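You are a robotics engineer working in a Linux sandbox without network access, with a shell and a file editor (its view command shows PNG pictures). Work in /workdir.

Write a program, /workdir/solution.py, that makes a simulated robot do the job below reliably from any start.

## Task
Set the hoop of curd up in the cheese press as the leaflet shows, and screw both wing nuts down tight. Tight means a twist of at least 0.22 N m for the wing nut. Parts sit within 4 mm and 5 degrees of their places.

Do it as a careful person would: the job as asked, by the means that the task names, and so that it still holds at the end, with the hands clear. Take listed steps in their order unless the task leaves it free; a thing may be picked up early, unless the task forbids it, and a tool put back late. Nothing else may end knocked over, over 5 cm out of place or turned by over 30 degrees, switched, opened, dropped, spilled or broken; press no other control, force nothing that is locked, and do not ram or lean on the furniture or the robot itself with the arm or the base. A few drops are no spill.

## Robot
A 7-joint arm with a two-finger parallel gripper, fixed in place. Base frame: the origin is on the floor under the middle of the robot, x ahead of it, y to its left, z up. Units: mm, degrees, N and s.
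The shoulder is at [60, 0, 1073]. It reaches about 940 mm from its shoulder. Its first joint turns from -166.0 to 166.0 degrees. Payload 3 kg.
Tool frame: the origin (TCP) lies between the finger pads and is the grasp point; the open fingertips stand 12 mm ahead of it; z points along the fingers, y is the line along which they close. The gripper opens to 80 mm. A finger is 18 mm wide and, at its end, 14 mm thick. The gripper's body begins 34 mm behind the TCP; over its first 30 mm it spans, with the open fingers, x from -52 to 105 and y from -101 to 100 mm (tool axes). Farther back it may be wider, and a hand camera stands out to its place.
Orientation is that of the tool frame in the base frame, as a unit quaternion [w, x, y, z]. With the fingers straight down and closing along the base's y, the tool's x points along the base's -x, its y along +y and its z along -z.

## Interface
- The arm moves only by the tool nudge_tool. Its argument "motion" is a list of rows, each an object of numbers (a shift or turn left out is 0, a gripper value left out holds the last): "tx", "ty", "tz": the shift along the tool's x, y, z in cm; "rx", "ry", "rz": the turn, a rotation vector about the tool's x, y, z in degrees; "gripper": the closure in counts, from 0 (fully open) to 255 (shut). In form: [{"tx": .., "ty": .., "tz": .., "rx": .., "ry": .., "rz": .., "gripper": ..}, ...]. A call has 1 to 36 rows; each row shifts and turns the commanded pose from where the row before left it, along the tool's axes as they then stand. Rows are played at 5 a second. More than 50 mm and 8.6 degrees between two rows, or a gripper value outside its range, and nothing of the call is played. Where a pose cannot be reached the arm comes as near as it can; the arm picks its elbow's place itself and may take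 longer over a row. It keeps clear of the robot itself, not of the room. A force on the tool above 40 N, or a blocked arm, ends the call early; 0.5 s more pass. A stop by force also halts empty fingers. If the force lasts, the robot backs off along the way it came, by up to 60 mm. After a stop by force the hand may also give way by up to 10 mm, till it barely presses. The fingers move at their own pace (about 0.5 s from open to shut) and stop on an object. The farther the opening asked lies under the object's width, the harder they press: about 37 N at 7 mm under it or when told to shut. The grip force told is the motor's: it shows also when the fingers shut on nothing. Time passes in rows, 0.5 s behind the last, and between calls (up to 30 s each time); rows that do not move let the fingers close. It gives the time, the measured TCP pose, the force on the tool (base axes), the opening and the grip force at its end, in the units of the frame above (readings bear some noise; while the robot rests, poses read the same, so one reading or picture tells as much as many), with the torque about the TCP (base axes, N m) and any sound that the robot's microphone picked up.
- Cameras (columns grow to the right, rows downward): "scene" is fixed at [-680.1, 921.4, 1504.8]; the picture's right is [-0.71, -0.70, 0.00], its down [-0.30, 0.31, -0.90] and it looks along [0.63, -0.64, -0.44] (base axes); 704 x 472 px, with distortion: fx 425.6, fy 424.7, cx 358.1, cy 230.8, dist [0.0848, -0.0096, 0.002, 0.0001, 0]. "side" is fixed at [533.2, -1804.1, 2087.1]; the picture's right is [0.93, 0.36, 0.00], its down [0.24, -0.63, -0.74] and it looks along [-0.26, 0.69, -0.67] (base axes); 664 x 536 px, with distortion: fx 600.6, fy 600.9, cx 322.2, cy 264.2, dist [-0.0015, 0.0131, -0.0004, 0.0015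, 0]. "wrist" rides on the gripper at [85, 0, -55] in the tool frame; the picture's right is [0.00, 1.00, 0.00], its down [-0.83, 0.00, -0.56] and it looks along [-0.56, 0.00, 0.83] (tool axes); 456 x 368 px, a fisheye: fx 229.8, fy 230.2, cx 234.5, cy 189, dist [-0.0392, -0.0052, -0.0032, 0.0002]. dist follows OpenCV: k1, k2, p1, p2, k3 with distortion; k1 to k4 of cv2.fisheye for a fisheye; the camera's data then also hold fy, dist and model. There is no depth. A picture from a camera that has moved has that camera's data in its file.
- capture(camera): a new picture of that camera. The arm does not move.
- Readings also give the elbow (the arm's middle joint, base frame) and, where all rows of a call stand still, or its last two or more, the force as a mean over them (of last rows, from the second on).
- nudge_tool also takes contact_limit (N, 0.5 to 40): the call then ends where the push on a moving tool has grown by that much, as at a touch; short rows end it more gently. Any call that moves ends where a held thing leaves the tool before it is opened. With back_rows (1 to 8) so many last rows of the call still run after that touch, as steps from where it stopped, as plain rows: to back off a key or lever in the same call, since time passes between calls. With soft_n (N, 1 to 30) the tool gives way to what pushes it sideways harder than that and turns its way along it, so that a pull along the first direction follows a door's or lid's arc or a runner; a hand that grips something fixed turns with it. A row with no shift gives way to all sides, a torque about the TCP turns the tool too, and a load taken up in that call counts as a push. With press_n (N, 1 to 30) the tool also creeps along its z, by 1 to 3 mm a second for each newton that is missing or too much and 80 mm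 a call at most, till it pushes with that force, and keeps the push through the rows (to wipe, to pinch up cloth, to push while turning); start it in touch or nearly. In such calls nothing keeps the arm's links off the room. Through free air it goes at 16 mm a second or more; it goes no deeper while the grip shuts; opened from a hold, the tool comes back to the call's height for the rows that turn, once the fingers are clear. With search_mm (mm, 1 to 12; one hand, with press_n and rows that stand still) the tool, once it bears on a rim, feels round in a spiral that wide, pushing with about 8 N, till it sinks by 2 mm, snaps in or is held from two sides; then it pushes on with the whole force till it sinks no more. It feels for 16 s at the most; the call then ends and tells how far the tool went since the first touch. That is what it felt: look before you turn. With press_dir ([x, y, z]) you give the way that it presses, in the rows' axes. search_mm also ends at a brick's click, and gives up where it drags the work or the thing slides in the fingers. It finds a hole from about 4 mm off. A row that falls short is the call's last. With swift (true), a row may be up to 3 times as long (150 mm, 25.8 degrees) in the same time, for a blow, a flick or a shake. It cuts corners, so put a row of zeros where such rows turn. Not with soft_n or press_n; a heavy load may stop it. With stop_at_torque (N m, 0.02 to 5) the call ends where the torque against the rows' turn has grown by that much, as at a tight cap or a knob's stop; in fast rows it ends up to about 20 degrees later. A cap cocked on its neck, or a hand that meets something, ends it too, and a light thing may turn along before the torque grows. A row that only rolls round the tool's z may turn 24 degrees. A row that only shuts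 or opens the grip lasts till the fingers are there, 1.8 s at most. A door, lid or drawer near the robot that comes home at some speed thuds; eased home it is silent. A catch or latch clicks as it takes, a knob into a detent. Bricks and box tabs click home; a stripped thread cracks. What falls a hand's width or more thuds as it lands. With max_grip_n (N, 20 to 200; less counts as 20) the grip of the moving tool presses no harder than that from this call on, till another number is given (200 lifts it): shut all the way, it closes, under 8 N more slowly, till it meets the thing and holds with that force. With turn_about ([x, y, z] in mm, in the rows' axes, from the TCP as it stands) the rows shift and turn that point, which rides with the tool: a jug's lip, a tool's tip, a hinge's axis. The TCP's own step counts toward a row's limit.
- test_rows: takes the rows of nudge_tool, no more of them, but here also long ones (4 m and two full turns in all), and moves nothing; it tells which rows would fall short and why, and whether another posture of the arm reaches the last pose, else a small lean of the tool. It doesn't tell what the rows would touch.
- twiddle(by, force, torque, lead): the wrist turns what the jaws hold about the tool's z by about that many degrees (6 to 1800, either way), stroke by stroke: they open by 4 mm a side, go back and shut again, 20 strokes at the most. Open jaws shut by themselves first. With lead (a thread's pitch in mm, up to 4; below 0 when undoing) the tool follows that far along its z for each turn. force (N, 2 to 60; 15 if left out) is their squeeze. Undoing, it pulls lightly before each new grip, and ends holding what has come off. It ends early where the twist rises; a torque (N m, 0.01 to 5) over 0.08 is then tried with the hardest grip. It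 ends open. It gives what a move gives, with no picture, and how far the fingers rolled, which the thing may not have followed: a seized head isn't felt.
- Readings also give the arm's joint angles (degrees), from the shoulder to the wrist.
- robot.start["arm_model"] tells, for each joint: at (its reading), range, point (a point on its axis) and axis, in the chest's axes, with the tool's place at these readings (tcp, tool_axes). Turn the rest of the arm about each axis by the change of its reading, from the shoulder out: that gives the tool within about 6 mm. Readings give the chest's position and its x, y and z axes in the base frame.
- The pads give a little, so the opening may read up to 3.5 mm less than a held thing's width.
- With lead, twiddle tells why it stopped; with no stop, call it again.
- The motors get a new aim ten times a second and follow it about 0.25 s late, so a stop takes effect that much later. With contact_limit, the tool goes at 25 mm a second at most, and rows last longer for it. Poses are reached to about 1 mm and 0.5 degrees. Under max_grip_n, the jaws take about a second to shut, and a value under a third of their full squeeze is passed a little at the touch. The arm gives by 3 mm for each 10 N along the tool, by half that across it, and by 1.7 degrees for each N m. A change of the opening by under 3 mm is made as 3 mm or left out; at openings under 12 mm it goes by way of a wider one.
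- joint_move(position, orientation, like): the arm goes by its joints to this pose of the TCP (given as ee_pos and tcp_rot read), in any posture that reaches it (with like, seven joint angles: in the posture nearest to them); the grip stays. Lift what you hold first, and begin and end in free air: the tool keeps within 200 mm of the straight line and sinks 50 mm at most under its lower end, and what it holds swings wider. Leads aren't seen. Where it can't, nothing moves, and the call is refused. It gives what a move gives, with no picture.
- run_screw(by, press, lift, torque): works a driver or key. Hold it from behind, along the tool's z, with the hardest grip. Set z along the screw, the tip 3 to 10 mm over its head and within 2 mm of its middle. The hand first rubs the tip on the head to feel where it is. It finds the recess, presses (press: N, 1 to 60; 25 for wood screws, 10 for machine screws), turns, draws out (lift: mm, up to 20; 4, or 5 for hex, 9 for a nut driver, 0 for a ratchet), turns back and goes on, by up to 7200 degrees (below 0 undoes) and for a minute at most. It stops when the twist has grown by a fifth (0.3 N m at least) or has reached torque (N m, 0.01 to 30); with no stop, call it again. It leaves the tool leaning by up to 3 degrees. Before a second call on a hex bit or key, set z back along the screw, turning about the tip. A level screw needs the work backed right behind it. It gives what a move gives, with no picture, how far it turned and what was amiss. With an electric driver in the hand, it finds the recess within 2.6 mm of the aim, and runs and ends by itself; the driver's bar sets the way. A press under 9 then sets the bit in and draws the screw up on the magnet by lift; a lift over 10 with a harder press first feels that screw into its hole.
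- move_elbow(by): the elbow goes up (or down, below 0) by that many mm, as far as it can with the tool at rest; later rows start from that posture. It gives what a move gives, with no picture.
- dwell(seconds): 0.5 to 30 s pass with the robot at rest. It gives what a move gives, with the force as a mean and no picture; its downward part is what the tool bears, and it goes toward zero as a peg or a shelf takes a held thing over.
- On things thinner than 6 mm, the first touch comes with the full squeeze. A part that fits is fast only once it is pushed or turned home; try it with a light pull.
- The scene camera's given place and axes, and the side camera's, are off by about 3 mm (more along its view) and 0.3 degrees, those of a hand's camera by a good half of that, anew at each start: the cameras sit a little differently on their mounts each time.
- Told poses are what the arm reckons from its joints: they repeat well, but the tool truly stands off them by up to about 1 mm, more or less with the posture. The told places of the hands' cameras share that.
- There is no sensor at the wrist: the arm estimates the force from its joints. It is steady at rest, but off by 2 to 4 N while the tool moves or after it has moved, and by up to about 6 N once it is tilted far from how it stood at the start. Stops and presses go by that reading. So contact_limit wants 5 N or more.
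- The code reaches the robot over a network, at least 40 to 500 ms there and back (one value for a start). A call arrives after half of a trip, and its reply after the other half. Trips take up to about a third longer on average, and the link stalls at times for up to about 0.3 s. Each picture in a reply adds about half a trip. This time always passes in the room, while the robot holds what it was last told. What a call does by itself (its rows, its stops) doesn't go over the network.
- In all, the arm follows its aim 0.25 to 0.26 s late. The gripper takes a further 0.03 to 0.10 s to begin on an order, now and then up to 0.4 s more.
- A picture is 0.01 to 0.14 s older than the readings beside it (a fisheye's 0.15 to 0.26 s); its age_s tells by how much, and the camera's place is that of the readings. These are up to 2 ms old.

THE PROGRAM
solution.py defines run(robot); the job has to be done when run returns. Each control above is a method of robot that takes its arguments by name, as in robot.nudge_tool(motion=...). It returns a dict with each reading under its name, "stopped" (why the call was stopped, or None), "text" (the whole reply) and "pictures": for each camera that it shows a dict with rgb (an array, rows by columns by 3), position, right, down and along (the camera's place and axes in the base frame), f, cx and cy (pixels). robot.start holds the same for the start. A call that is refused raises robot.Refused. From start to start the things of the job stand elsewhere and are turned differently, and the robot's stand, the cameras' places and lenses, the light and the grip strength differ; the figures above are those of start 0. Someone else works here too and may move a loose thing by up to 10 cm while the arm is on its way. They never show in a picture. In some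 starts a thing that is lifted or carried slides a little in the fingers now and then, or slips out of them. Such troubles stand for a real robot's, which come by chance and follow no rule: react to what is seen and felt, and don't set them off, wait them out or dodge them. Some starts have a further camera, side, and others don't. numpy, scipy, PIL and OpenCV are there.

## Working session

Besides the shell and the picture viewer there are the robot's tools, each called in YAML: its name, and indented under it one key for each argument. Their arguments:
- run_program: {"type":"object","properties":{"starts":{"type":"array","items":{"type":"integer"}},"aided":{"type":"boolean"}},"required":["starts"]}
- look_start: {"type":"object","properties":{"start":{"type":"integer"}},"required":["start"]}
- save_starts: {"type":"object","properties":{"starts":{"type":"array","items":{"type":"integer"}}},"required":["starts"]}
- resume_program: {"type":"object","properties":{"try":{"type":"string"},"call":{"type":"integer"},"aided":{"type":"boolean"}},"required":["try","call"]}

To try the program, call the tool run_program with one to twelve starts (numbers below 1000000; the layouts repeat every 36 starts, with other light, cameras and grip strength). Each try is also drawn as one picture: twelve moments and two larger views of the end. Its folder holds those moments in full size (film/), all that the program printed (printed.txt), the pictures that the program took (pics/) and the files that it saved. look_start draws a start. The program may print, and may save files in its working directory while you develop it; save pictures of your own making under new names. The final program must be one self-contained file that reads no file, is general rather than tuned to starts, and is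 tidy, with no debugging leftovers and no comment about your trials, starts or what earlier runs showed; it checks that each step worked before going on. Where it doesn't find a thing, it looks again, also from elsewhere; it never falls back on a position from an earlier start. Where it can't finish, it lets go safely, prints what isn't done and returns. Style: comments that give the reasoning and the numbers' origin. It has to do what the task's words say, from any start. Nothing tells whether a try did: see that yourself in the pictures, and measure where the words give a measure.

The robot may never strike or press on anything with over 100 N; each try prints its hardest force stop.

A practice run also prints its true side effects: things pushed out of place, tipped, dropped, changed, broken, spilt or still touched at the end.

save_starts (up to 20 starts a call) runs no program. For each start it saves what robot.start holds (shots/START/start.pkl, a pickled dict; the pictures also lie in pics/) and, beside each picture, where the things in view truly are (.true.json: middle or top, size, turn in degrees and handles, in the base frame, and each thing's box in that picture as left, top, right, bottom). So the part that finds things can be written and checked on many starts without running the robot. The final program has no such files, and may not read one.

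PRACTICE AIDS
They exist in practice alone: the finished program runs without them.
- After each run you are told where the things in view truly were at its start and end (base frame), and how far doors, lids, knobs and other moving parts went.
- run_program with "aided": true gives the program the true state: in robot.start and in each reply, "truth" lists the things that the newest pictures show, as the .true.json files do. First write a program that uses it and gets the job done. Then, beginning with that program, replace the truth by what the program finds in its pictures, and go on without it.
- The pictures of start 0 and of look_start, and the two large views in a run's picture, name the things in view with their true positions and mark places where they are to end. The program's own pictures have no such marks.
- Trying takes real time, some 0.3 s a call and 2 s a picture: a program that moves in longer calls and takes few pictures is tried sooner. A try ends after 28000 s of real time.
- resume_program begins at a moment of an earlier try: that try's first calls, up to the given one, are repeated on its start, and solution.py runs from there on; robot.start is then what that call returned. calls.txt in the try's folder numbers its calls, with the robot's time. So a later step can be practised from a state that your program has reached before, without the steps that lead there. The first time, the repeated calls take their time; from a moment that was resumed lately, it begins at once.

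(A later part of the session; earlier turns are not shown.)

```bash
cd /workdir && cat src/58_find.py && cat src/20_parts.py
```

```text
# ---------------------------------------------------------------- finding the parts

SURE, LIKELY = 0.5, 0.2     # scores of Finder.judge: true parts get 0.4 to 0.85, clutter seldom over 0.3


def grid(*spans):
    """Rows of all combinations of the values in the spans."""
    return np.array(np.meshgrid(*spans, indexing="ij"), float).reshape(len(spans), -1).T


def steps(reach, step):
    return np.arange(-int(reach / step), int(reach / step) + 1) * step


def nearest(thing, pose):
    """Of the poses in which a part looks as it does, the one nearest to the given pose."""
    alike = []
    for end in [Pose()] + [Pose(Z * thing.kind.height, spin(0, 180))] * (thing.kind in (SPRING, COLLAR, BAR)):
        about_axis = twist((thing.pose @ end).R.T @ pose.R)
        alike.append(thing.pose @ end @ Pose(R=spin(2, 180 * round(about_axis / 180) if thing.kind in (BAR, NUT) else about_axis)))
    return min(alike, key=lambda p: norm(p.gap_to(pose)[3:]))


class Finder:
    """Finds loose parts on and round the board."""

    CELL = 2.5      # mm per cell of the map that colours are gathered in

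    def __init__(self, board, views):
        self.board = board
        self.phantoms = []      # finds that a closer look didn't bear out
        mat = board.pose @ grid(steps(300, 10), steps(120, 10), [0])
        seen = np.vstack([sample(v.chroma, v.project(mat[v.shows(mat, [])])) for v in views])
        warmth = seen[:, 0] - seen[:, 1]
        low, high = np.percentile(warmth, [10, 55])     # wood is warmer than the mat, the cup cooler
        self.white = np.median(seen[(warmth > low) & (warmth < high), :2], 0) + [0.11, -0.06]
        self.leaflet = self.find_leaflet(views)

    def find_leaflet(self, views):
        """It is white on white, but full of print: take the stretch of its width that holds most edges."""
        xs = steps(420, 4)
        points = self.board.pose @ SHEET @ grid(xs, np.arange(10, 130, 4), [0])
        shown = np.array([v.shows(points, []) for v in views])
        edges = shown * np.array([sample(v.lines.max(0), v.project(points)) for v in views])
        edges, shown = (a.sum(0).reshape(len(xs), -1).sum(1) for a in (edges, shown))
        x = max(steps(140, 4), key=lambda x: (edges / (shown + 1))[np.abs(xs - x) < 210].sum())
        return Thing(LEAFLET, self.board.pose @ Pose(X * x))

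    def ground(self, points):
        """Height of the board or the table under the points."""
        q = self.board.pose.inv() @ points
        return self.board.pose.p[2] - BOARD_THICK * ((np.abs(q[..., 0]) > 330) | (np.abs(q[..., 1]) > 150))

    def lay(self, kind, R, place):
        """The part, turned by R, at rest with its middle over the place; it leans if the board's edge is under it."""
        def heights(R):
            points = place + (kind.skin - kind.middle) @ R.T
            ground = self.ground(points)
            return points[:, 2] - ground, ground > self.board.pose.p[2] - 1

        local = self.board.pose.inv() @ place
        outward = self.board.pose.R @ (np.sign(local) * [abs(local[0]) > 330, abs(local[1]) > 150, 0])
        room, over_board = heights(R)
        if outward.any() and over_board.any() and not (kind is SPRING and R[2, 2] > 0.9):
            for _ in range(20):
                if not over_board.any() or over_board.all() or room[over_board].min() >= room[~over_board].min() - 0.3:
                    break
                R = turn(np.cross(Z, outward), 1.5) @ R
                room, over_board = heights(R)
        on_peg = kind is COLLAR and min(norm(local[:2] - peg) for peg in PEGS[:2]) < 9
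        return Thing(kind, Pose(place - R @ kind.middle + Z * (12.0 * on_peg - room.min()), R))

    def inside(self, points):
        """How far the points are from the top's edges, which are 50 mm before the board and 70 mm beside it."""
        x, y, _ = np.moveaxis(self.board.pose.inv() @ points, -1, 0)
        return np.minimum(400 - np.abs(x), 200 + y)

    def on_table(self, points):
        """Whether the points are over the top, whose back the leaflet closes off."""
        before_leaflet = np.abs((self.leaflet.pose.inv() @ points)[..., 0]) < 215
        return (self.inside(points) > 4) & ((self.board.pose.inv() @ points)[..., 1] < np.where(before_leaflet, 175, 290))

    def spots(self, kind, views, others):
        """Places where the kind's colour gathers, the likeliest first, and how far off they may be."""
        cell = 60.0 if kind in (PAN, HOOP) else self.CELL      # white on white: try everywhere
        xs, ys = steps(420, cell), steps(260, cell) + 40
        cells = (self.board.pose @ grid(xs, ys, [0])).reshape(len(xs), len(ys), 3)
        cells[..., 2] = self.ground(cells) + min(kind.height / 2, 45 if kind is HOOP else 20)
        if cell != self.CELL:
            return cells[self.on_table(cells)], 0.6 * cell
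        votes, counts = np.zeros((2,) + cells.shape[:2], np.float32)
        for view in views:
            at = view.project(cells)
            like = sample(view.likeness(kind.colour, self.white), at)
            if kind is NUT:     # on the white top it shows only by its shading
                light = np.clip(sample(view.chroma, at)[..., 2] * 45, 0, 255).astype(np.uint8)
                like = like * ramp(cv2.absdiff(light, cv2.medianBlur(light, 17)) / 45, 0.04, 0.2)
            if kind is FOLLOWER:    # the board's narrow rim is of the same wood
                like = cv2.morphologyEx(like, cv2.MORPH_OPEN, np.ones((9, 9)))
            weight = sample(view.usable * (1 - view.mask(others + view.hand + [Thing(PEG_SET, self.board.pose)] * (kind is NUT), 2)), at) \
                * (300 / np.linalg.norm(cells - view.eye.p, axis=2)) ** 4
            votes, counts = votes + like * weight, counts + weight
        votes, size = self.on_table(cells) * votes / (counts + 0.05), (14 if kind is NUT else kind.radius) / cell
        score = blur(votes, 0.5 * size) - 0.7 * blur(votes, 1.3 * size)
        peaks = (score == cv2.dilate(score, np.ones((int(size) * 2 + 1,) * 2))) & (score > max(0.015, 0.1 * score.max()))
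        return cells[peaks][np.argsort(-score[peaks])], 6 + 0.35 * kind.radius

    def judge(self, views, thing, others):
        """From 0 to 1: how well edges and colour bear the thing out."""
        kind, (edges, count) = thing.kind, agreement(views, thing, others)
        some = slice(None, None, len(kind.skin) // 250 + 1)
        normals = kind.normals[some] @ thing.pose.R.T
        points = thing.pose @ kind.skin[some] + 0.6 * normals
        inside = shown = whole = spill = 1e-6
        for view in views:
            like, mask = view.likeness(kind.colour, self.white), view.mask([thing])
            pixels = np.maximum((unit(view.eye.p - points) * normals).sum(1), 0) * view.bare().shows(points, [thing])
            pixels *= (mask * view.usable).sum() / (pixels.sum() + 1e-6)    # of the picture, for each point
            whole += pixels.sum()
            pixels *= view.shows(points, others)
            inside, shown = inside + pixels @ sample(like, view.project(points)), shown + pixels.sum()
            if kind.colour != "plain":      # the colour has to end where the part does
                round_it = view.mask([thing], int(1 + 1200 / norm(thing.middle - view.eye.p))) - mask
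                spill += (like * round_it * view.usable * (1 - view.mask(others + view.hand, 1))).sum()
        colour = ramp(inside / (shown + spill), 0.1, 0.5 if kind.colour == "plain" else 0.9)
        return edges * (0.4 + 0.6 * colour) * ramp(count, 5, 25) * ramp(shown / whole, 0.1, 0.5 if kind is NUT else 0.2)

    def refine(self, views, thing, others, spans=(3.0, 1.5)):
        """Fit a resting part. It is held level unless it may lean on the board's edge, where a slim one would topple."""
        ground = self.ground(thing.pose @ (thing.kind.skin * [1.05, 1.05, 1]))
        height, tilt = 0.4, 3.0 if thing.kind is NUT and thing.tilt > 45 else 0.1
        if np.ptp(ground) > 1 and (thing.tilt > 1 or thing.kind.radius > 30):
            height, tilt = 3.0, 5.0
        fit(views, [Mover([thing], (5, 5, height, tilt, tilt, 8))], others, spans)

    @staticmethod
    def find_socket(views, block, others):
        """Turn the block end for end if its faces say so: the socket is far darker than the ring round it."""
        circle = spin(2, np.arange(0, 360, 15)) @ X
        disc, ring = (np.vstack([r * circle for r in radii]) for radii in ((4, 7, 10), (16, 18.5)))
        vote = 0.0
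        for view, (z, side) in itertools.product(views, ((-0.6, -1), (BLOCK.height + 0.6, 1))):
            facing = side * unit(view.eye.p - block.middle) @ block.pose.axis
            inner, outer = (block.pose @ (points + z * Z) for points in (disc, ring))
            if facing > 0.45 and view.shows(np.vstack([inner, outer]), others).mean() > 0.9:
                inner, outer = (sample(view.chroma, view.project(points))[:, 2] for points in (inner, outer))
                vote += side * np.clip(np.median(outer) - np.percentile(inner, 25) - 0.2, -0.15, 0.15)
        if vote > 0.05:
            block.pose = block.pose @ Pose(Z * BLOCK.height, spin(1, 180))

    def guesses(self, kind, place, views, others, reach):
        """(score, turn, place, views) for the ways to lie that meet most edges within reach of a place."""
        views = sorted((v for v in views if v.shows(place[None], others)[0] or len(views) == 1 and v.frames(place)),
                       key=lambda v: norm(place - v.eye.p))[:2]
        step = max(1.5, reach / 13)
        moves = grid(steps(reach, step), steps(reach, step), [0], [0], [0], steps(6, 3) if kind.radius > 60 else [0])
        guesses = []
        for tilt, period, roll in kind.rests if views else ():
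            found = []
            for yaw in range(0, period or 1, 15):
                R = turn(Z, yaw) @ turn(X, tilt) @ turn(Z, roll)
                thing = self.lay(kind, R, place)
                things = [thing]
                if kind.radius > 30 and not period and np.ptp(self.ground(place + grid(*[[-70, 70]] * 2, [0]))) > 1:
                    # Near the board's edge it may as well stand level on the board or on the table.
                    things += [Thing(kind, Pose(level(place) + Z * (self.board.pose.p[2] - drop))) for drop in (0, BOARD_THICK)]
                for thing in things:
                    move, score = slide(views, Mover([thing], 1), moves, others)
                    found.append((score, turn(Z, move[5]) @ R, place + move[:3], views))
            guesses += sorted(found, key=lambda f: -f[0])[:3]
        return guesses

    def confirm(self, kind, guesses, others):
        """The guesses' best pose after fitting, and its score."""
        fitted = [(0.0, 0.0, None)]
        for score, R, place, views in guesses:
            if score > 0.7 * max(g[0] for g in guesses):
                move, _ = slide(views, Mover([self.lay(kind, R, place)], 1), grid(*[steps(9, 1.5)] * 2, *[[0]] * 4), others)
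                thing = self.lay(kind, R, place + move[:3])
                self.refine(views, thing, others)
                if self.on_table(thing.middle) and not any(thing.overlaps(o) for o in others):
                    # Of two poses that fit alike the one that explains more wins: so the block's socket counts.
                    score = self.judge(views, thing, others) \
                        - 0.15 * sum(p.kind is kind and norm(p.middle - thing.middle) < 20 for p in self.phantoms)
                    fitted.append(((score - LIKELY) * np.sqrt(agreement(views, thing, others)[1]), score, thing))
        return max(fitted, key=lambda f: f[0])[1:]

    def search(self, kind, count, views, others, around=None):
        """Up to count (score, part) of a kind that aren't among the others; with around, within 150 mm of there."""
        spots, reach = self.spots(kind, views, others)
        if around is not None:
            spots = [around] + [p for p in spots if norm(level(p - around)) < 150]
        if kind is NUT:     # its faint edges would lose against those of its neighbours
            views = [v.without(others + [self.board]) for v in views]
        guesses = (self.guesses(kind, p, views, others, reach + 4 * (kind is NUT)) for p in spots)
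        if kind in (PAN, HOOP):
            guesses = sorted(guesses, key=lambda gs: -max([g[0] for g in gs], default=0))
        found = []
        for group in itertools.islice(guesses, count + 4):
            found = sorted(found + [self.confirm(kind, group, others)], key=lambda f: -f[0])
            found = [f for i, f in enumerate(found) if f[0] > LIKELY and all(norm(f[1].middle - g[1].middle) > 15 for g in found[:i])]
            if sum(score > SURE for score, _ in found) >= count:
                break
        return found[:count]


# ---------------------------------------------------------------- the parts
# Sizes in mm, measured by fitting these shapes to close pictures. Each part's origin is the
# middle of its underside as it sits in the press.

class Kind:
    """What all parts of one name share. rests lists how it may lie: its tilt about x, the turn
    about the vertical after which it looks the same again (0 for any), and its roll about its axis."""

    def __init__(self, name, colour, solids, step=4.0, rests=((0, 0, 0),)):
        self.name, self.colour, self.solids, self.rests = name, colour, solids, rests
        self.pieces, normals = zip(*(s.skin(step) for s in solids))
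        self.skin, self.normals = np.vstack(self.pieces), np.vstack(normals)
        self.low, self.high = self.skin.min(0), self.skin.max(0)
        self.radius, self.height = self.high[0], self.high[2]
        self.middle = (self.low + self.high) * Z / 2
        self.reach = np.linalg.norm(self.skin - self.middle, axis=1).max()


class Thing:
    def __init__(self, kind, pose):
        self.kind, self.pose = kind, pose

    @property
    def middle(self):
        return self.pose @ self.kind.middle

    @property
    def tilt(self):
        return angle(self.pose.axis, Z)

    def hides(self, eye, points):
        ray = points - eye
        along = np.clip(ray @ (self.middle - eye) / (ray ** 2).sum(1), 0, 1)
        near = np.linalg.norm(eye + along[:, None] * ray - self.middle, axis=1) < self.kind.reach
        if near.any():
            local = self.pose.inv()
            near[near] = np.any([s.hides(local @ eye, local @ points[near]) for s in self.kind.solids], 0)
        return near

    def overlaps(self, other):
        """Whether the two would be in each other, by more than a fit's error."""
        if norm(self.middle - other.middle) > self.kind.reach + other.kind.reach:
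            return False
        points = (other.pose.inv() @ self.pose) @ self.kind.skin
        return np.any([s.contains(s.to_local @ points) for s in other.kind.solids], 0).mean() > 0.08


DECK = 24.5         # top of the press's wooden base
ROD_X = 82.0        # the rods stand this far from its middle
ROD_TOP = 220.0
THREAD_END = 181.0  # below this the rods are a little thicker
BOARD_THICK = 12.0
PEGS = [(150, -35), (205, -35), (150, 25), (205, 25)]   # in the board's axes; the collars come on two
WING = [(10, 1.6), (23.3, 15.3), (22.3, 20.8), (18.8, 23.3), (11.4, 20.1), (7, 12.5)]

BASE = Kind("press base", "dark wood",
            [box((-104.9, 104.9), (-61.8, 61.8), (0, 22.8))]
            + [tube(3.9, 0, DECK + 6, ROD_TOP, x, faint=(1,)) for x in (-ROD_X, ROD_X)]
            + [tube(2.4, 0, DECK, DECK + 10, x, y) for x in (-41.8, 41.8) for y in (-41.8, 41.8)],
            step=5, rests=[(0, 180, 0)])
PAN = Kind("drip pan", "plain", [Solid([(0, 0), (53.7, 0), (57.3, 17), (54.4, 17), (50.9, 2.5), (0, 2.5)])], step=5)
CUP = Kind("drain cup", "blue", [Solid([(0, 0), (48.2, 0), (48.8, 28), (46, 28), (45.5, 3.2), (0, 3.2)])], step=5)
HOOP = Kind("hoop", "plain", [Solid([(0, 0), (44.5, 0), (44.5, 90), (42.4, 90), (42.4, 53.6), (0, 53.6)])], step=5)
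FOLLOWER = Kind("follower", "light wood", [Solid([(0, 0), (40.6, 0), (40.6, 12.6), (12, 12.6), (12, 40), (0, 40)])])
BLOCK = Kind("pusher block", "dark wood", [Solid([(0, 16), (13, 16), (13, 0), (21.7, 0), (21.7, 36), (0, 36)])],
             rests=[(0, 0, 0), (90, 360, 0), (180, 0, 0)])
BAR = Kind("cross bar", "dark wood",
           [box((-99.9, 99.9), (-14.9, 14.9), (0, 17.7))] + [tube(4.9, 0, 17.6, 17.7, x) for x in (-ROD_X, ROD_X)],
           rests=[(0, 180, 0), (90, 180, 0)])
HOLE = Kind("hole in the bar", "dark wood", [tube(14, 4.9, 0, 17.7)])
ROD_END = Kind("rod's end", "plain", [Solid([(0, -1.2), (3.9, -1.2), (2.8, 0), (0, 0)])])
SPRING = Kind("spring", "red", [Solid([(5.3, 1.7), (7, 0), (8.8, 1.7), (8.8, 28.3), (7, 30), (5.3, 28.3)], faint=(1, 4))],
              step=3, rests=[(0, 0, 0), (90, 180, 0)])
COLLAR = Kind("collar", "brass", [tube(11.9, 4.8, 0, 8)], step=3, rests=[(0, 0, 0), (90, 180, 0)])
NUT = Kind("wing nut", "plain",
           [tube(10, 4.4, 0, 12)]
           + [Solid(np.multiply(WING, [side, 1]), depth=(-2, 2), at=Pose(R=turn(X, 90))) for side in (-1, 1)],
           step=3, rests=[(0, 180, 0), (90, 360, -15), (90, 360, 15), (125, 360, 0)])
BOARD = Kind("board", "mat", [box((-329.8, 329.8), (-149.7, 149.7), (-BOARD_THICK, 0)), box((-322.1, 322.1), (-141.9, 141.9), (-0.1, 0))],
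             step=8)
PEG_SET = Kind("pegs", "light wood", [tube(4, 0, 0, 18, x, y) for x, y in PEGS])
# The leaflet, 420 mm wide, leans back behind the board. This slab is larger than it and stands a little before it.
SHEET = Pose((0, 178, -BOARD_THICK), turn(X, 54))
LEAFLET = Kind("leaflet", "plain", [Solid([(-226, 0), (226, 0), (226, 340), (-226, 340)], depth=(-1, 0), at=SHEET + Y * -15)],
               step=12)

# A finger, from its pad's face outward, and a slightly larger shape for what it hides.
UPRIGHT = Pose(R=[[0, 0, 1], [1, 0, 0], [0, 1, 0]])
FINGER = Kind("finger", "plain", [Solid([(9.1, -4.8), (9.1, 9.6), (14.2, 9.6), (14.2, -4.8), (15.2, -4.9), (26.5, -22.2),
                                         (26.5, -35), (17.4, -35), (17.4, -22.2), (8.3, -4.9)], (-9.4, 9.4), UPRIGHT)])
FINGER_SHADE = Kind("finger", "plain", [Solid([(-0.3, -5), (-0.3, 12.5), (16, 12.5), (17, -3), (28, -20), (28, -35),
                                               (12, -35), (12, -20), (8, -5)], (-10, 10), UPRIGHT)])
```

```bash
cd /workdir && cat src/40_room.py && cat src/60_grips.py
```

```text
# ---------------------------------------------------------------- keeping clear

CAMERA = Pose((85, 0, -55), turn(Y, -34.2))


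# (frame, low, high, margin) of the boxes that cover the hand, in the tool's axes. It is the same to both sides.
HAND = [(Pose(), (-23, -102, -70), (23, 102, -34), 3.0),        # body, slim toward the fingers
        (Pose(), (-33, -104, -150), (33, 104, -70), 4.0),
        (Pose(), (-52, -18, -88), (-20, 18, -45), 3.0),         # the box on its back
        (Pose(), (20, -8, -110), (90, 8, -68), 3.0),            # camera stalk
        (CAMERA, (-15, -16, -30), (15, 16, 1), 4.0)]
FINGER_STEPS = [(0, 14.5, -5, 12), (4, 21, -15, -5), (9, 26.5, -35, -15)]    # y from the pad's face, and z
AMPLE = 16.0    # more room than this isn't told apart
SPARE = 10.0    # the room that is kept on the way
LANES = (-70, -130)     # the board's y at which the hand passes before the press, turned along it or across


class Body:
    """The hand at one opening, with what it holds."""

    def __init__(self, gap, held=None):
        self.frames, self.centres, self.halves, self.margins, self.corners = self.boxes(round(gap))
        self.load = None if held is None else held.pose @ held.kind.skin[::3]
        self.low, self.high = self.corners.min((0, 1)) - AMPLE, self.corners.max((0, 1)) + AMPLE

    @staticmethod
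    @functools.cache
    def boxes(gap):
        boxes = HAND + [(Pose(), (-9.5, gap / 2 + inner, top), (9.5, gap / 2 + outer, bottom), 0.5)
                        for inner, outer, top, bottom in FINGER_STEPS]
        frames = np.float32([frame.R.T for frame, *_ in boxes])
        centres = np.float32([frame.R.T @ frame.p + np.add(low, high) / 2 for frame, low, high, _ in boxes])
        halves = np.float32([np.subtract(high, low) / 2 for _, low, high, _ in boxes])
        corners = np.array([frame @ list(itertools.product(*zip(low, high))) for frame, low, high, _ in boxes])
        return frames, centres[..., None], halves[..., None], np.array([b[3] for b in boxes]), \
            np.hstack([corners, corners * [1, -1, 1]])


def rise(chain, pose, z):
    """Corners that lead up to height z, drawing in toward the shoulder if the arm is stretched."""
    up = top = pose + Z * max(0, z - pose.p[2])
    while chain.stretch(top) > max(704, chain.stretch(pose)):
        top = top + 5 * unit(level(chain.shoulder - top.p))
    return [top] if top is up else [pose.toward(up, 0.5), top]


class Room:
    """What the arm has to keep clear of, as a cloud of points over a table and a board."""

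    def __init__(self, chain, board, things):
        self.chain, self.to_board, self.top = chain, board.pose.inv(), board.pose.p[2]
        rim = BOARD.skin[(BOARD.skin[:, 2] == 0) & (BOARD.normals[:, 2] == 0)]
        cloud = np.vstack([board.pose @ np.vstack([rim, PEG_SET.skin])] + [t.pose @ t.kind.skin for t in things])
        self.tree, self.cloud = cKDTree(cloud), np.ascontiguousarray(cloud.T, np.float32)

    def floor(self, points):
        """Height of the board or the table under the points."""
        q = self.to_board @ points
        return self.top - BOARD_THICK * ((np.abs(q[..., 0]) > 330) | (np.abs(q[..., 1]) > 150))

    def hand_room(self, tool, body):
        """Least distance from the hand and its load to anything, less each piece's margin."""
        corners = tool @ body.corners
        room = min(AMPLE, ((corners[..., 2] - self.floor(corners)).min(1) - body.margins).min())
        x, y, z = np.float32(tool.R.T) @ self.cloud - np.float32(tool.R.T @ tool.p)[:, None]
        near = np.flatnonzero((z < body.high[2]) & (np.abs(y) < body.high[1]) & (x > body.low[0]) & (x < body.high[0]))
        if len(near) and room > 0:
            out = np.abs(body.frames @ np.array([x[near], np.abs(y[near]), z[near]]) - body.centres) - body.halves
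            distance = np.sqrt((np.maximum(out, 0) ** 2).sum(1)) + np.minimum(out.max(1), 0)
            room = min(room, (distance.min(1) - body.margins).min())
        if body.load is not None and room > -3:
            load = tool @ body.load
            room = min(room, (load[:, 2] - self.floor(load)).min(),
                       self.tree.query(load, distance_upper_bound=AMPLE + 3)[0].min() - 3)
        return room

    def arm_room(self, q):
        """As hand_room, for the links. Their place is foreseen to about 8 mm."""
        centres, radii = self.chain.balls(q)
        return (np.minimum(self.tree.query(centres, distance_upper_bound=120)[0], centres[:, 2] - self.top) - radii).min() - 8

    def trace(self, q, poses, spare=0):
        """The joints at the end of the poses, or None if one is out of reach or a link would touch."""
        for pose in poses:
            last, q = q, self.chain.follow(q, pose)
            if q is None or not self.chain.allowed(q, spare) or np.abs(q - last).max() > 45 or self.arm_room(q) < 0:
                return None
        return q

    def in_front(self, pose, y):
        """The pose drawn toward the board's front, as far as y."""
        return pose + self.to_board.R[1] * min(0, y - (self.to_board @ pose.p)[1])

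    def ways(self, a, b, loaded):
        """Lists of corner poses from a to b, the best first: over the top, or round the press's front."""
        found = [(0, [b])]
        for z in self.top + np.array([90, 130, 180, 240, 270, 310, 360, 420]):
            up, down = rise(self.chain, a, z), rise(self.chain, b, z)[::-1] + [b]
            found.append((0, up + down))
            for y in LANES[not loaded:]:
                out, back = self.in_front(up[-1], y), self.in_front(down[0], y)
                found += [(0, up + middle + down) for middle in ([out], [back], [out, back])]
            via = self.to_board.inv() @ (0, -200, z - self.top)     # over the table's edge: a last resort with a load
            found.append((1000 * loaded, up + [Pose(via, a.R), Pose(via, b.R)] + down))
        costs = [cost + sum(norm(v.p - u.p) + 10 for u, v in zip([a] + way, way)) for cost, way in found]
        return [found[i][1] for i in np.argsort(costs)]

    def low_route(self, q, a, b, body):
        """As route, but with the load no higher than it is at b."""
        up = rise(self.chain, a, a.p[2] + (b @ body.load)[:, 2].min() - (a @ body.load)[:, 2].min())
        lanes = [[self.in_front(up[-1], y), self.in_front(Pose(b.p, R), y)] for y in LANES for R in (b.R, a.R)]
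        return self.route(q, a, b, body, [up + via + [b] for via in [[]] + lanes])

    def route(self, q, a, b, body, ways=None):
        """Poses that lead from a to b with room to spare, and the joints there; or None."""
        at_a, at_b = (min(SPARE, self.hand_room(end, body) - 0.5) for end in (a, b))
        if at_b < 0:
            return None

        def free(pose):
            need = min(SPARE, at_a + 0.1 * max(0, norm(pose.p - a.p) - 60), at_b + 0.1 * max(0, norm(pose.p - b.p) - 60))
            if norm((pose.p - a.p)[:2]) > 1:    # what is in touch at the start may only rise
                need = max(need, 0)
            return self.chain.reaches(pose) and self.hand_room(pose, body) >= need

        failed, loaded = 0, body.load is not None
        for corners in ways or self.ways(a, b, loaded):
            legs = [(u, v) for u, v in zip([a] + corners, corners) if norm(u.gap_to(v)) > 0.01]
            for long_way in (0, 1):
                turns = [long_way * (norm(u.gap_to(v)[3:]) > 20) for u, v in legs]
                if long_way and not any(turns):
                    continue
                poses = [p for (u, v), w in zip(legs, turns) for p in between(u, v, w, 30 if loaded else 45, ease=True)]
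                roll = q[6] + sum(rotvec(u.R.T @ v.R)[2] for u, v in zip([a] + poses, poses)) \
                    + heading(b.p - self.chain.shoulder) - heading(a.p - self.chain.shoulder)
                if not self.chain.range[6, 0] - 40 < roll < self.chain.range[6, 1] + 40:
                    continue
                fine = [p for u, v in zip([a] + poses, poses) for p in (u.toward(v, 0.33), u.toward(v, 0.67), v)]
                if all(map(free, fine[::7])) and all(map(free, fine)):
                    end = self.trace(q, poses)
                    if end is not None:
                        return poses, end
                    failed += 1
                    if failed > 18:
                        return None
        return None

    def strain(self, q):
        """A cost for the elbow's lean and for joints near their ends."""
        ends = np.minimum(q - self.chain.range[:, 0], self.chain.range[:, 1] - q)
        return 4 * abs(self.chain.forward(q)[2][3, 2]) + 0.01 * abs(q[2]) + 0.2 * max(0, 20 - ends.min())

    def postures(self, tool):
        """(cost, joint angles) for the postures in which the links keep clear at this pose, the best first."""
        rooms = [(self.arm_room(q), q) for q in self.chain.postures(tool)]
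        return sorted(((self.strain(q) + 0.3 * max(0, 15 - room), q) for room, q in rooms if room > 0), key=lambda c: c[0])

    def hub(self, pose, body):
        """An upright pose in free air before the press, with fingers and load 60 mm over the rods, turned like pose."""
        x = np.clip((self.to_board @ pose.p)[0], -120, 120)
        y, hang = (-150, 12) if body.load is None else (LANES[0], max(12, body.load[:, 2].max()))
        return Pose(self.to_board.inv() @ (x, y, ROD_TOP + 60 + hang), swing(pose.axis, -Z) @ pose.R)

    def plan(self, q, start, legs, body, repose=True):
        """How to get to legs[0] such that the straight moves through the other legs work too.

        Returns a list of steps (lists of poses, or joint angles to swing to) and the joints at the last
        leg; or None. The arm's own choice of elbow is tried first, then a change of posture at the hub."""
        def onward(q, legs):
            return self.trace(q, [p for u, v in zip(legs, legs[1:]) for p in between(u, v, mm=20)], 4)

        if self.hand_room(legs[0], body) < 0:
            return None
        direct = self.route(q, start, legs[0], body)
        end = direct and onward(direct[1], legs)
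        plan = None if end is None else ([direct[0]], end)
        if not repose or plan and self.strain(end) < (3 if body.load is None else 6):
            return plan
        out = self.route(q, start, self.hub(start, body), body)
        for _, q_deep in self.postures(legs[:2][-1])[:3] if out else ():
            q_first, end = onward(q_deep, legs[:2][::-1]), onward(q_deep, legs[1:])
            if q_first is not None and end is not None and not (plan and self.strain(plan[1]) < self.strain(end) + 1.5):
                back = self.route(q_first, legs[0], self.hub(legs[0], body), body)
                for q_hub in sorted([back[1], self.chain.twin(back[1])], key=lambda c: norm(c - out[1])) if back else ():
                    inward = back[0][-2::-1] + [legs[0]]
                    q_first = self.trace(q_hub, inward, 4)
                    q_last = None if q_first is None else onward(q_first, legs)
                    if q_last is not None:
                        return [out[0], q_hub, inward], q_last
        return plan

    def clear(self, legs, body):
        """The hand's least room on the straight moves through the legs; below 0 if it touches or is out of reach."""
        room = AMPLE
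        for pose in [legs[0]] + [p for u, v in zip(legs, legs[1:]) for p in between(u, v, mm=12)]:
            room = min(room, self.hand_room(pose, body)) if self.chain.reaches(pose) else -1.0
            if room < 0:
                break
        return room


# ---------------------------------------------------------------- grips and seats

DOWN = np.diag([-1.0, 1, -1])       # the tool pointing straight down
PAD = 4.0                           # the middle of the pads lies this far ahead of the TCP
HUB_GRIP = Pose(Z * 16, DOWN)       # on a nut: wings along the tool's x, fingertips 4 mm over its underside
SHIFT_ONLY = 100.0                  # the cost of grips that serve only to move a part to a better place


class Grip:
    """The tool's pose in a part's axes, and the part's pose in the tool's once the pads have squared it.

    Grips that differ only by a turn about the part's axis share a family. Where the fingertips are to
    stand on the ground, the last few mm (felt) are gone by touch."""

    def __init__(self, tool, held, width, cost, family, felt):
        self.tool, self.held, self.width, self.cost, self.family, self.felt = tool, held, width, cost, family, felt
        self.release = width + 10

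    def on(self, thing):
        return thing.pose @ self.tool + Z * self.felt


@functools.cache
def grips(kind):
    found = []
    ends = [Pose()] + [Pose(Z * kind.height, spin(0, 180))] * (kind in (SPRING, COLLAR, BAR))    # alike either way up

    def add(pads, width, pitches, turns=range(0, 360, 15), backs=(0,), rolls=(0,), cost=0.0, frame=np.eye(3),
            squared=False, felt=0.0):
        """The pads' middle at a point; the tool pitched about the closing line, drawn back and rolled."""
        def tool(pitch, back, roll):
            R = frame @ spin(0, roll) @ DOWN @ spin(1, pitch)
            return Pose(np.array(pads) - (PAD + back) * R[:, 2], R)

        for pitch, back, roll in itertools.product(pitches, backs, rolls):
            price, family = cost + 0.08 * abs(pitch) + 0.5 * back + 0.3 * abs(roll - rolls[0]), len(found)
            at, held = tool(pitch, back, roll), tool(pitch, back, 0 if squared else roll)
            found.extend(Grip(end @ Pose(R=spin(2, a)) @ at, (Pose(R=spin(2, a)) @ held).inv(), width, price, family, felt)
                         for a in turns for end in ends)

    slight, any_pitch = (0, -10, 10, -20, 20, 30), range(-90, 91, 10)
    if kind is PAN:         # its wall leans out by 12 degrees, and the pan hangs level only if the pads do too
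        add((0, 55.4, 15), 4, slight, rolls=(-12,))
        add((0, -55.4, 15), 4, slight, rolls=(12,))
    elif kind in (CUP, HOOP):
        wall, height = (47.0, 26) if kind is CUP else (43.0, 80)
        for side in (-1, 1):
            add((0, side * wall, height), 3, slight)
    elif kind is FOLLOWER:
        add((0, 0, 29), 24, range(-50, 61, 10))
    elif kind is BLOCK:
        add((0, 0, 25), 43.4, range(-180, 180, 10), backs=(0, 5))
        for side in (-90, 90):      # by its faces, where the pads reach the ring round the socket
            add((0, 0, 18), 36, range(-30, 31, 10), turns=(0, 180), backs=(13,), cost=SHIFT_ONLY, frame=spin(0, side))
    elif kind is BAR:       # pushed off its middle it locks on the rods; the pitch lifts the camera over the near one
        add((0, 0, 12.5), 29.6, (14,), turns=(0, 180))
        for x in (0, -30, 30, -50, 50, -70, 70):
            add((x, 0, 12), 29.6, (0, -15, 15), turns=(0, 180), backs=(0, 4, 9), rolls=(0, -12, 12),
                cost=SHIFT_ONLY + 0.1 * abs(x), squared=True)
    elif kind is SPRING:
        add((0, 0, 20), 17.6, any_pitch, backs=(0, 4, 6, 8))
        add((0, 0, 21), 17.6, slight, rolls=(0, -10, 10, -20, 20), cost=1, squared=True)
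        add((0, 0, 15), 30, range(-40, 41, 10), turns=(0, 180), backs=(5, 7), cost=SHIFT_ONLY, frame=spin(0, 90))
    elif kind is COLLAR:
        add((0, 0, 3), 23.6, any_pitch, backs=(0, 3, 6, 8))
    else:                   # only an upright hand on the hub can turn the nut
        add((0, 0, 10.5), 19.6, (0,), turns=(0, 180))
        add((0, 0, 10.5), 19.6, range(-50, 51, 10), turns=(0, 180), backs=(0, 3), cost=SHIFT_ONLY)
        add((0, 0, 17), 46, range(-50, 51, 10), turns=(90, 270), backs=(0, 3), cost=SHIFT_ONLY + 5)     # by the wings' tips
        for x in (-20, 20):     # by one wing, so that the fingers stay over the board's edge when the nut stands beside it
            add((x, 0, 19), 4.3, range(-50, 51, 10), turns=(0, 180), backs=(0, 3), rolls=(0, -10, 10, -20, 20),
                cost=SHIFT_ONLY + 3, squared=True)
        # Lying, it has a tip on the ground, and only fingers that stand square on that catch it.
        for pitch, back, price in ((90, -2, 0), (80, -0.5, 3), (125, 3, 0), (115, 4.5, 3)):
            add((0, 0, 17.5), 46, (-pitch, pitch), turns=(75, 90, 105, 255, 270, 285), backs=(back,), cost=SHIFT_ONLY + price,
                felt=3)
    return found


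def best_first(candidates, appraise):
    """Yields the results of appraise, the cheapest first, and appraises no more candidates than that needs.

    Candidates are (cost, item); appraise(item) gives None, or a further cost and a result."""
    waiting = []
    for cost, item in sorted(candidates, key=lambda c: c[0]) + [(np.inf, None)]:
        while waiting and waiting[0][0] <= cost:
            yield waiting.pop(0)[1]
        appraisal = item and appraise(item)
        if appraisal:
            waiting = sorted(waiting + [(cost + appraisal[0], appraisal[1])], key=lambda w: w[0])


class Seat:
    """Where a part goes: the pose of its underside, and how far over that it starts to engage."""

    def __init__(self, kind, pose, depth=0.0, in_press=True):
        self.kind, self.pose, self.depth, self.in_press = kind, pose, depth, in_press

    def turned(self, degrees):
        middle = self.pose @ self.kind.middle
        return Pose(middle, spin(2, degrees)) @ Pose(-middle) @ self.pose

    def hover(self, tool):
        return tool + Z * (self.depth + (9 if self.in_press else 25))

    @staticmethod
    def away(tool):
        return tool + tool.axis * -45

    def tools(self, room, grip, held, now):
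        """Yields the poses in which the hand can set the part down, the best first."""
        def appraise(tool):
            clear = room.clear([tool, self.away(tool)], Body(grip.release))
            clear = min(clear, room.clear([tool, self.hover(tool)], Body(grip.width))) if clear >= 0 else clear
            postures = clear >= 0 and room.postures(tool)
            return postures and (0.6 * max(0, 6 - clear) + postures[0][0]
                                 + 0.05 * max(0, room.chain.stretch(self.hover(tool)) - 660), tool)

        tools = [self.turned(a) @ held.inv() for a in range(0, 360, 180 if self.kind is BAR else 15)]
        return best_first([(0.02 * norm(now.gap_to(t)[3:]), t) for t in tools if t.axis[2] < 0.1], appraise)


# The leaflet's order. Heights are over the board, by touch: of the part's underside in its seat, and of
# the rim, knob or rod end that it first meets. Last comes the part that it has to be centred on.
STEPS = [(PAN, 0, DECK, 35, None), (CUP, 0, 29, 42, None), (HOOP, 0, 34, 57, CUP), (FOLLOWER, 0, 94, 124, HOOP),
         (BLOCK, 0, 118, 134, FOLLOWER), (BAR, 0, 154, ROD_TOP, None)] \
    + [(kind, x, z, ROD_TOP, None) for kind, z in ((SPRING, 172), (COLLAR, 202), (NUT, 216.5)) for x in (ROD_X, -ROD_X)]
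```

```bash
cd /workdir && cat src/70_scene.py && cat src/55_fit.py
```

```text
# ---------------------------------------------------------------- what is where

# Places to look from, in the board's axes: x, y, height and turn of the tool. The first three cover the
# top; their turns and the jaws' openings differ, which lets the camera's error on its seat be told apart.
LOOKOUTS = [(-190, -85, 270, 30, 50), (20, -85, 270, 0, 80), (265, -85, 270, -30, 25),
            (300, -30, 200, -70, 80), (-260, -30, 240, 60, 80), (130, -140, 270, 25, 80), (-90, -140, 270, -25, 80),
            (230, 40, 290, 50, 80), (-190, 40, 290, -50, 80)]
PARTS = [HOOP, CUP, PAN, BAR, FOLLOWER, BLOCK, SPRING, COLLAR, NUT]     # large ones first: they hide the others
RIDERS = (SPRING, COLLAR, NUT)


class Scene:
    """Looks, and keeps track of the press, of what sits in it and of the loose parts."""

    def __init__(self, robot, arm):
        self.robot, self.arm, self.mount = robot, arm, Pose()
        self.board = self.finder = self.base = None
        self.stack, self.loose = [], []

    @property
    def press(self):
        return [self.base] + self.stack

    def room(self, without=None):
        leaflet = self.finder.leaflet if self.finder else Thing(LEAFLET, self.board.pose)
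        return Room(self.arm.chain, self.board, [t for t in self.press + self.loose + [leaflet] if t is not without])

    def look(self):
        self.arm.rest()     # the picture is up to a quarter of a second old
        return View(self.robot.capture(camera="wrist")["pictures"]["wrist"], self.arm.tool, self.arm.gap, self.mount)

    def look_from(self, lookouts):
        views = []
        for x, y, z, yaw, gap in lookouts:
            pose = self.board.pose @ Pose((x, y, z), spin(2, 90 + yaw) @ DOWN)
            plan = self.room().plan(self.arm.q, self.arm.aim, [pose], Body(self.arm.gap))
            if plan:
                self.arm.travel(plan[0])
                self.arm.jaws(gap)
                views.append(self.look())
        return views

    def overview(self):
        near_right = (self.board.pose.inv() @ self.arm.tool.p)[0] > 20
        return self.look_from(LOOKOUTS[2::-1] if near_right else LOOKOUTS[:3])

    def begin(self):
        """Find the board and the press, correct the camera's seat, and find the parts."""
        arm = self.arm
        views = [View(p, arm.tool if name == "wrist" else None, arm.gap) for name, p in self.robot.start["pictures"].items()]
        pose = guess_board(views)
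        for degrees in (70, -140, -70):
            if pose is None:
                arm.play(arm.roll(degrees, 15))
                views.append(self.look())
                pose = guess_board(views)
        if pose is None:
            raise Trouble("the parts board isn't in sight")
        # Until the press is seen, the hand keeps higher than its rods and clear of the board's middle.
        self.board, self.base = Thing(BOARD, pose), Thing(BASE, pose)
        views = self.overview()
        self.board.pose = guess_board(views) or pose
        board = Mover([self.board], 1)
        board.move(slide(views, board, grid(steps(16, 2), steps(16, 2), [0], [0], [0], steps(2, 1)), [])[0])
        mount = Mover([Thing(FINGER, Pose())], (1.5, 1.5, 2, 0.2, 0.2, 0.2), centre=np.zeros(3))
        level_spread = (5, 5, 0.15, 0.02, 0.02, 1)
        fit(views, [Mover([self.board], level_spread)], [], (6, 4, 2), mount)
        self.mount, self.finder = mount.things[0].pose, Finder(self.board, views)
        for more in [[]] + [[lookout] for lookout in LOOKOUTS[3:]]:
            views += self.look_from(more)
            found = self.finder.search(BASE, 1, views, [])
            if found and found[0][0] > 0.35:
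                break
        else:
            raise Trouble("the press isn't in sight")
        self.base = found[0][1]
        self.take_stock(views)
        fit(views, [Mover([self.board], level_spread), Mover([self.base], level_spread)], self.loose, (2, 1.5), mount)
        self.mount = mount.things[0].pose

    def take_stock(self, views, kinds=PARTS):
        """Search the pictures for the parts that are unaccounted for."""
        for kind in kinds:
            missing = sum(step[0] is kind for step in STEPS) - sum(t.kind is kind for t in self.stack + self.loose)
            if missing > 0:
                self.loose += [thing for _, thing in self.finder.search(kind, missing, views, self.press + self.loose)]

    def survey(self):
        """Look over the whole top anew, as after a slip."""
        views = self.overview()
        self.sight_press(views[len(views) // 2:][:1])
        self.loose = [t for t in self.loose if t.pose.p[2] > self.base.pose.p[2] + DECK - 2 and t.tilt < 45]   # askew in the press
        self.take_stock(views)
        return views

    def wanted(self, kind):
        """The loose parts of a kind; if none is known, look for them from one place after another."""
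        views = []
        for lookout in [None] + LOOKOUTS[3:]:
            if not any(t.kind is kind for t in self.loose):
                views += self.look_from([lookout]) if lookout else self.survey()
                self.take_stock(views, [kind])
        return [t for t in self.loose if t.kind is kind]

    def inspect(self, thing):
        """Look at a loose part closely from both its ends and from the robot's side; returns it as relocate does."""
        x, y, _ = self.board.pose.inv() @ thing.middle
        along = (heading(self.board.pose.R.T @ thing.pose.axis) + 90) % 180 if thing.tilt > 45 else 90
        views = []
        for yaw in (along, along - 90, along - 180):
            dx, dy, _ = spin(2, yaw) @ -Y       # toward the camera
            for back, z in ((40, 90), (0, 100), (0, 170), (-40, 170), (0, 270)):
                more = self.look_from([(x + back * dx, y + back * dy, z, yaw, OPEN)])
                views += more
                if more:
                    break
        return self.relocate(thing, views or [self.look()])

    def relocate(self, thing, views):
        """Check a loose part in close pictures, and its neighbours: any of them may have been moved.

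        Returns the part at its present place, or None if it is gone."""
        finder, others = self.finder, [t for t in self.press + self.loose if t is not thing]
        self.loose.remove(thing)
        same = Thing(thing.kind, thing.pose)
        finder.refine(views, same, others, (5, 3, 1.5))
        found = [(finder.judge(views, same, others), same)]
        if found[0][0] < SURE + 0.1:
            found += [(score - 0.03, t) for score, t in finder.search(thing.kind, 1, views, others, thing.middle)]
        score, thing = max(found, key=lambda f: f[0])
        if score < 0.33:
            finder.phantoms.append(same)
            return None
        thing.pose = nearest(thing, same.pose)
        if thing.kind is BLOCK:
            finder.find_socket(views, thing, others)
        for old in self.loose:
            if norm(old.middle - thing.middle) < 220 and any(v.shows(old.middle[None], self.press)[0] for v in views):
                others = [t for t in self.press + self.loose + [thing] if t is not old]
                new = Thing(old.kind, old.pose)
                finder.refine(views, new, others)
                if finder.judge(views, new, others) < LIKELY:
                    for score, new in finder.search(old.kind, 1, views, others, old.middle):
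                        old.pose = new.pose if score > SURE else old.pose
        self.loose.append(thing)
        return thing

    def move_press(self, pose):
        step = pose @ self.base.pose.inv()
        self.base.pose = pose
        for thing in self.stack:
            thing.pose = step @ thing.pose

    def sight_press(self, views, others=()):
        """Fit the base and its rods to the pictures, and move along what sits in it. True if they bear it out.

        Its height and tilt are a little free too: they take up the arm's own error in this posture."""
        before = Pose(level(self.base.pose.p) + Z * self.board.pose.p[2], spin(2, heading(self.base.pose.R[:, 0])))
        others = list(others) + self.loose + self.stack
        for anew in (False, True):
            self.move_press(before)
            for _, found in self.finder.search(BASE, 1, views, others[:len(others) - len(self.stack)], before.p) if anew else ():
                self.move_press(found.pose @ Pose(R=spin(2, 180 * (found.pose.R[:, 0] @ before.R[:, 0] < 0))))
            base = Thing(BASE, self.base.pose)
            base.pose += slide(views, Mover([base], 1), grid(steps(4, 0.4), steps(4, 0.4), [0], [0], [0], [0]), others)[0][:3]
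            fit(views, [Mover([base], (1.5, 1.5, 0.4, 0.05, 0.05, 0.6), centre=base.pose @ (0, 0, 100))], others, (2.5, 1.5))
            self.move_press(base.pose)
            if agreement(views, base, others)[0] > 0.3:
                return True
        self.move_press(before)
        return False

    def follow_press(self, view, rod):
        """Find how far the press has turned clockwise about the rod in the hand, and enter that."""
        mover = Mover([Thing(t.kind, t.pose) for t in self.press if t.kind in (BASE, BAR)], 1, centre=rod)
        others = [t for t in self.stack if t.kind is not BAR]
        move, score = slide([view], mover, grid(steps(2, 1), steps(2, 1), [0], [0], [0], steps(16, 0.25) - 12), others)
        if score < 0.3:
            return 0.0
        mover.move(move)
        self.move_press(mover.things[0].pose)
        return -move[5]

    def sight_held(self, view, held):
        """The held part as the picture shows it, in the base's axes, and its score.

        One picture hardly tells how far off a part is, but between the pads it can only slide downward,
        and pivot about the closing line if it hangs off to one side. The bar is long enough to tell by itself."""
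        tool = view.tool
        down = tool.R.T @ -Z
        axes = tool.R @ spin(1, np.degrees(np.arctan2(down[0], down[2])))
        spread, pivots = (0.2, 0.5, 0.8, 0.3, 0.3, 0.3), [0]
        if held.kind in (PAN, CUP, HOOP):
            spread = (0.2, 0.8, 0.8, 2.5, 1.0, 0.5)
        elif held.kind is BAR:
            spread, pivots = (1.5, 1.0, 1.5, 0.3, 3, 1.0), steps(14, 1)
        moves = grid([0], [0], steps(14, 0.5) + 8, [0], pivots, [0]) @ np.kron(np.eye(2), axes.T)
        best = (0.0, None)
        for searching in (False, True):
            thing = Thing(held.kind, tool @ held.pose)
            mover = Mover([thing], 1, centre=tool @ (PAD * Z))
            for _ in range(2 * searching):
                mover.move(slide([view], mover, moves, [])[0])
            fit([view], [Mover([thing], spread, axes, tool @ (PAD * Z))], [], (4, 2, 1.5))
            best = max(best, (self.finder.judge([view], thing, []) - 0.05 * searching + 1e-6, thing), key=lambda b: b[0])
        return best[1], best[0]

    def sight_rod(self, view, bar):
        """The camera sees the near rod's end in the bar's hole. Returns the hole's place, and the way to the rod."""
        def near(poses):
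            return min(poses, key=lambda pose: norm(pose.p - view.eye.p))

        hole = Thing(HOLE, near(bar @ Pose(X * x) for x in (-ROD_X, ROD_X)))
        told = near(self.base.pose @ Pose((x, 0, ROD_TOP)) for x in (-ROD_X, ROD_X))
        rod = Thing(ROD_END, told)
        rod.pose += slide([view], Mover([rod], 1), grid(*[steps(3.5, 0.25)] * 2, *[[0]] * 4), [hole])[0][:3]
        fit([view], [Mover([rod], (1, 1, 0, 0, 0, 0))], [hole], (2, 1.5))
        seen = agreement([view], rod, [hole])[0] > 0.25
        return hole.pose.p, level((rod.pose if seen else told).p - hole.pose.p)

    def sight_seated(self, views, thing):
        """Fit a part that stands in the press. Its score.

        What is on a rod rides up or down with the bar. One picture confuses that with a shift toward the
        camera, so the part is then held to the rod's axis."""
        others = [t for t in self.press if t is not thing]
        spread = (1.0, 1.0, 0.4, 0.5, 0.5, 0)
        if thing.kind is BAR:
            spread = (0.5, 0.5, 1, 0.5, 2.5, 0.3)
        elif thing.kind in RIDERS:
            free = 0.3 if len(views) == 1 else 2.0
            spread, aside = (free, free, 1.5, 1.5, 1.5, 5), steps(2 * free, 1)
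            x, _, z = self.base.pose.inv() @ thing.pose.p
            tries = [Thing(thing.kind, self.base.pose @ Pose((np.sign(x) * ROD_X, 0, z), spin(2, a)))
                     for a in range(0, 180 if thing.kind is NUT else 1, 10)]
            slid = [slide(views, Mover([t], 1), grid(aside, aside, steps(9, 0.5), [0], [0], [0]), others) for t in tries]
            best = int(np.argmax([score for _, score in slid]))
            thing.pose = tries[best].pose + slid[best][0][:3]
        fit(views, [Mover([thing], spread, self.base.pose.R, thing.pose.p)], others, (4, 2, 1.5))
        return self.finder.judge(views, thing, others)


# ---------------------------------------------------------------- fitting shapes to pictures

class Mover:
    """Things that a fit moves as one. spread says how far they may be off: mm and degrees, in the given axes."""

    def __init__(self, things, spread, axes=np.eye(3), centre=None):
        self.things, self.moved = things, np.zeros(6)
        self.centre = things[0].middle if centre is None else centre
        self.basis = np.kron(np.eye(2), axes) * spread

    def move(self, amount):
        d = self.basis @ amount
        step = Pose(self.centre + d[:3], from_rotvec(d[3:])) @ Pose(-self.centre)
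        for thing in self.things:
            thing.pose = step @ thing.pose
        self.centre, self.moved = self.centre + d[:3], self.moved + amount


def fit(views, movers, others=(), spans=(4.0, 2.0, 1.5), mount=None):
    """Moves the movers till their edges lie on those of the pictures.

    Each edge point is drawn toward the picture's edges near it, the nearer the harder, and the reach
    of that pull shrinks from span to span. mount, a Mover in the camera's axes, frees the camera too."""
    everything = [t for m in movers for t in m.things] + list(others)
    free = movers + [mount] * (mount is not None)
    for span in spans:
        rows = []
        for view in views:
            pairs = [(k, m, t, view, [o for o in everything if o is not t]) for k, m in enumerate(movers) for t in m.things]
            if mount is not None:
                pairs += [(None, None, finger, view.bare(), []) for finger in view.fingers(FINGER)]
            for k, mover, thing, seen_in, hiding in pairs:
                points, normals = seen_in.outline(thing, hiding, 3.0 if mover else 1.5)
                if mover is None:   # leave out what the rubber pad and the knuckle hide
                    local = view.tool.inv() @ points
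                    near = ((local[:, 0] > 9) | (local[:, 2] < -6)) & (local[:, 2] > -21)
                    points, normals = points[near], normals[near]
                if len(points) < 5:
                    continue
                at, flow = view.flow(points, view.eye.p)
                pull = np.einsum("ni,nij->nj", normals, flow)
                jacobian = np.zeros((len(points), len(free), 6))
                if mount is not None:
                    jacobian[:, -1] = -pull @ np.kron(np.eye(2), view.eye.R) @ mount.basis
                if mover is not None:
                    pull[:, 3:] = np.radians(np.cross(points - mover.centre, pull[:, :3]))
                    jacobian[:, k] = pull @ mover.basis
                # Neighbours share their errors, so an outline counts as about 40 points at the most.
                rows.append((jacobian.reshape(len(points), -1), *view.crossings(at, normals, 1.5 * span),
                             np.full(len(points), min(1.0, 40 / len(points)))))
        if not rows:
            return
        jacobian, offsets, sure, share = (np.concatenate(column) for column in zip(*rows))
        moved = np.concatenate([m.moved for m in free])
        amount = np.zeros(len(moved))
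        for blur_px in np.geomspace(span * 0.7, max(span * 0.3, 0.5), 8):
            claim = sure * np.exp(-0.5 * ((offsets - (jacobian @ amount)[:, None]) / blur_px) ** 2)
            total = claim.sum(1) + 1e-9
            weight = share * total / (total + 0.25) / blur_px ** 2
            amount = np.linalg.solve(jacobian.T @ (jacobian * weight[:, None]) + np.eye(len(moved)),
                                     jacobian.T @ (weight * (claim * offsets).sum(1) / total) - moved)
        for mover, part in zip(free, amount.reshape(-1, 6)):
            mover.move(part)
        for view in views if mount is not None else ():
            view.mount = mount.things[0].pose


def slide(views, mover, steps, others):
    """Of many small moves (rows of mm and degrees in the base's axes), the one that meets most edges, and its score."""
    votes, count = np.zeros(len(steps)), 0
    for view, thing in itertools.product(views, mover.things):
        points, normals = view.outline(thing, [o for o in mover.things + others if o is not thing])
        if len(points):
            at, flow = view.flow(points, mover.centre)
            way = np.round(np.arctan2(normals[:, 1], normals[:, 0]) * 8 / np.pi).astype(int) % 8
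            u, v = np.moveaxis(at[..., None] + flow @ steps.T + 0.5, 1, 0).astype(int)
            _, height, width = view.lines.shape
            votes += view.lines[way[:, None], np.clip(v, 0, height - 1), np.clip(u, 0, width - 1)].sum(0)
            count += len(points)
    return steps[votes.argmax()], votes.max() / (count + 10)


def agreement(views, thing, others):
    """The share of the thing's edge points that have an edge of the picture within a pixel, and their number."""
    hits = [np.zeros(0)]
    for view in views:
        points, normals = view.outline(thing, others, 2.0)
        if len(points):
            offsets, sure = view.crossings(view.project(points), normals, 2.0)
            hits.append((np.sqrt(sure) * np.exp(-0.5 * (offsets / 0.8) ** 2)).max(1))
    hits = np.concatenate(hits)
    return hits.sum() / (len(hits) + 5), len(hits)
```

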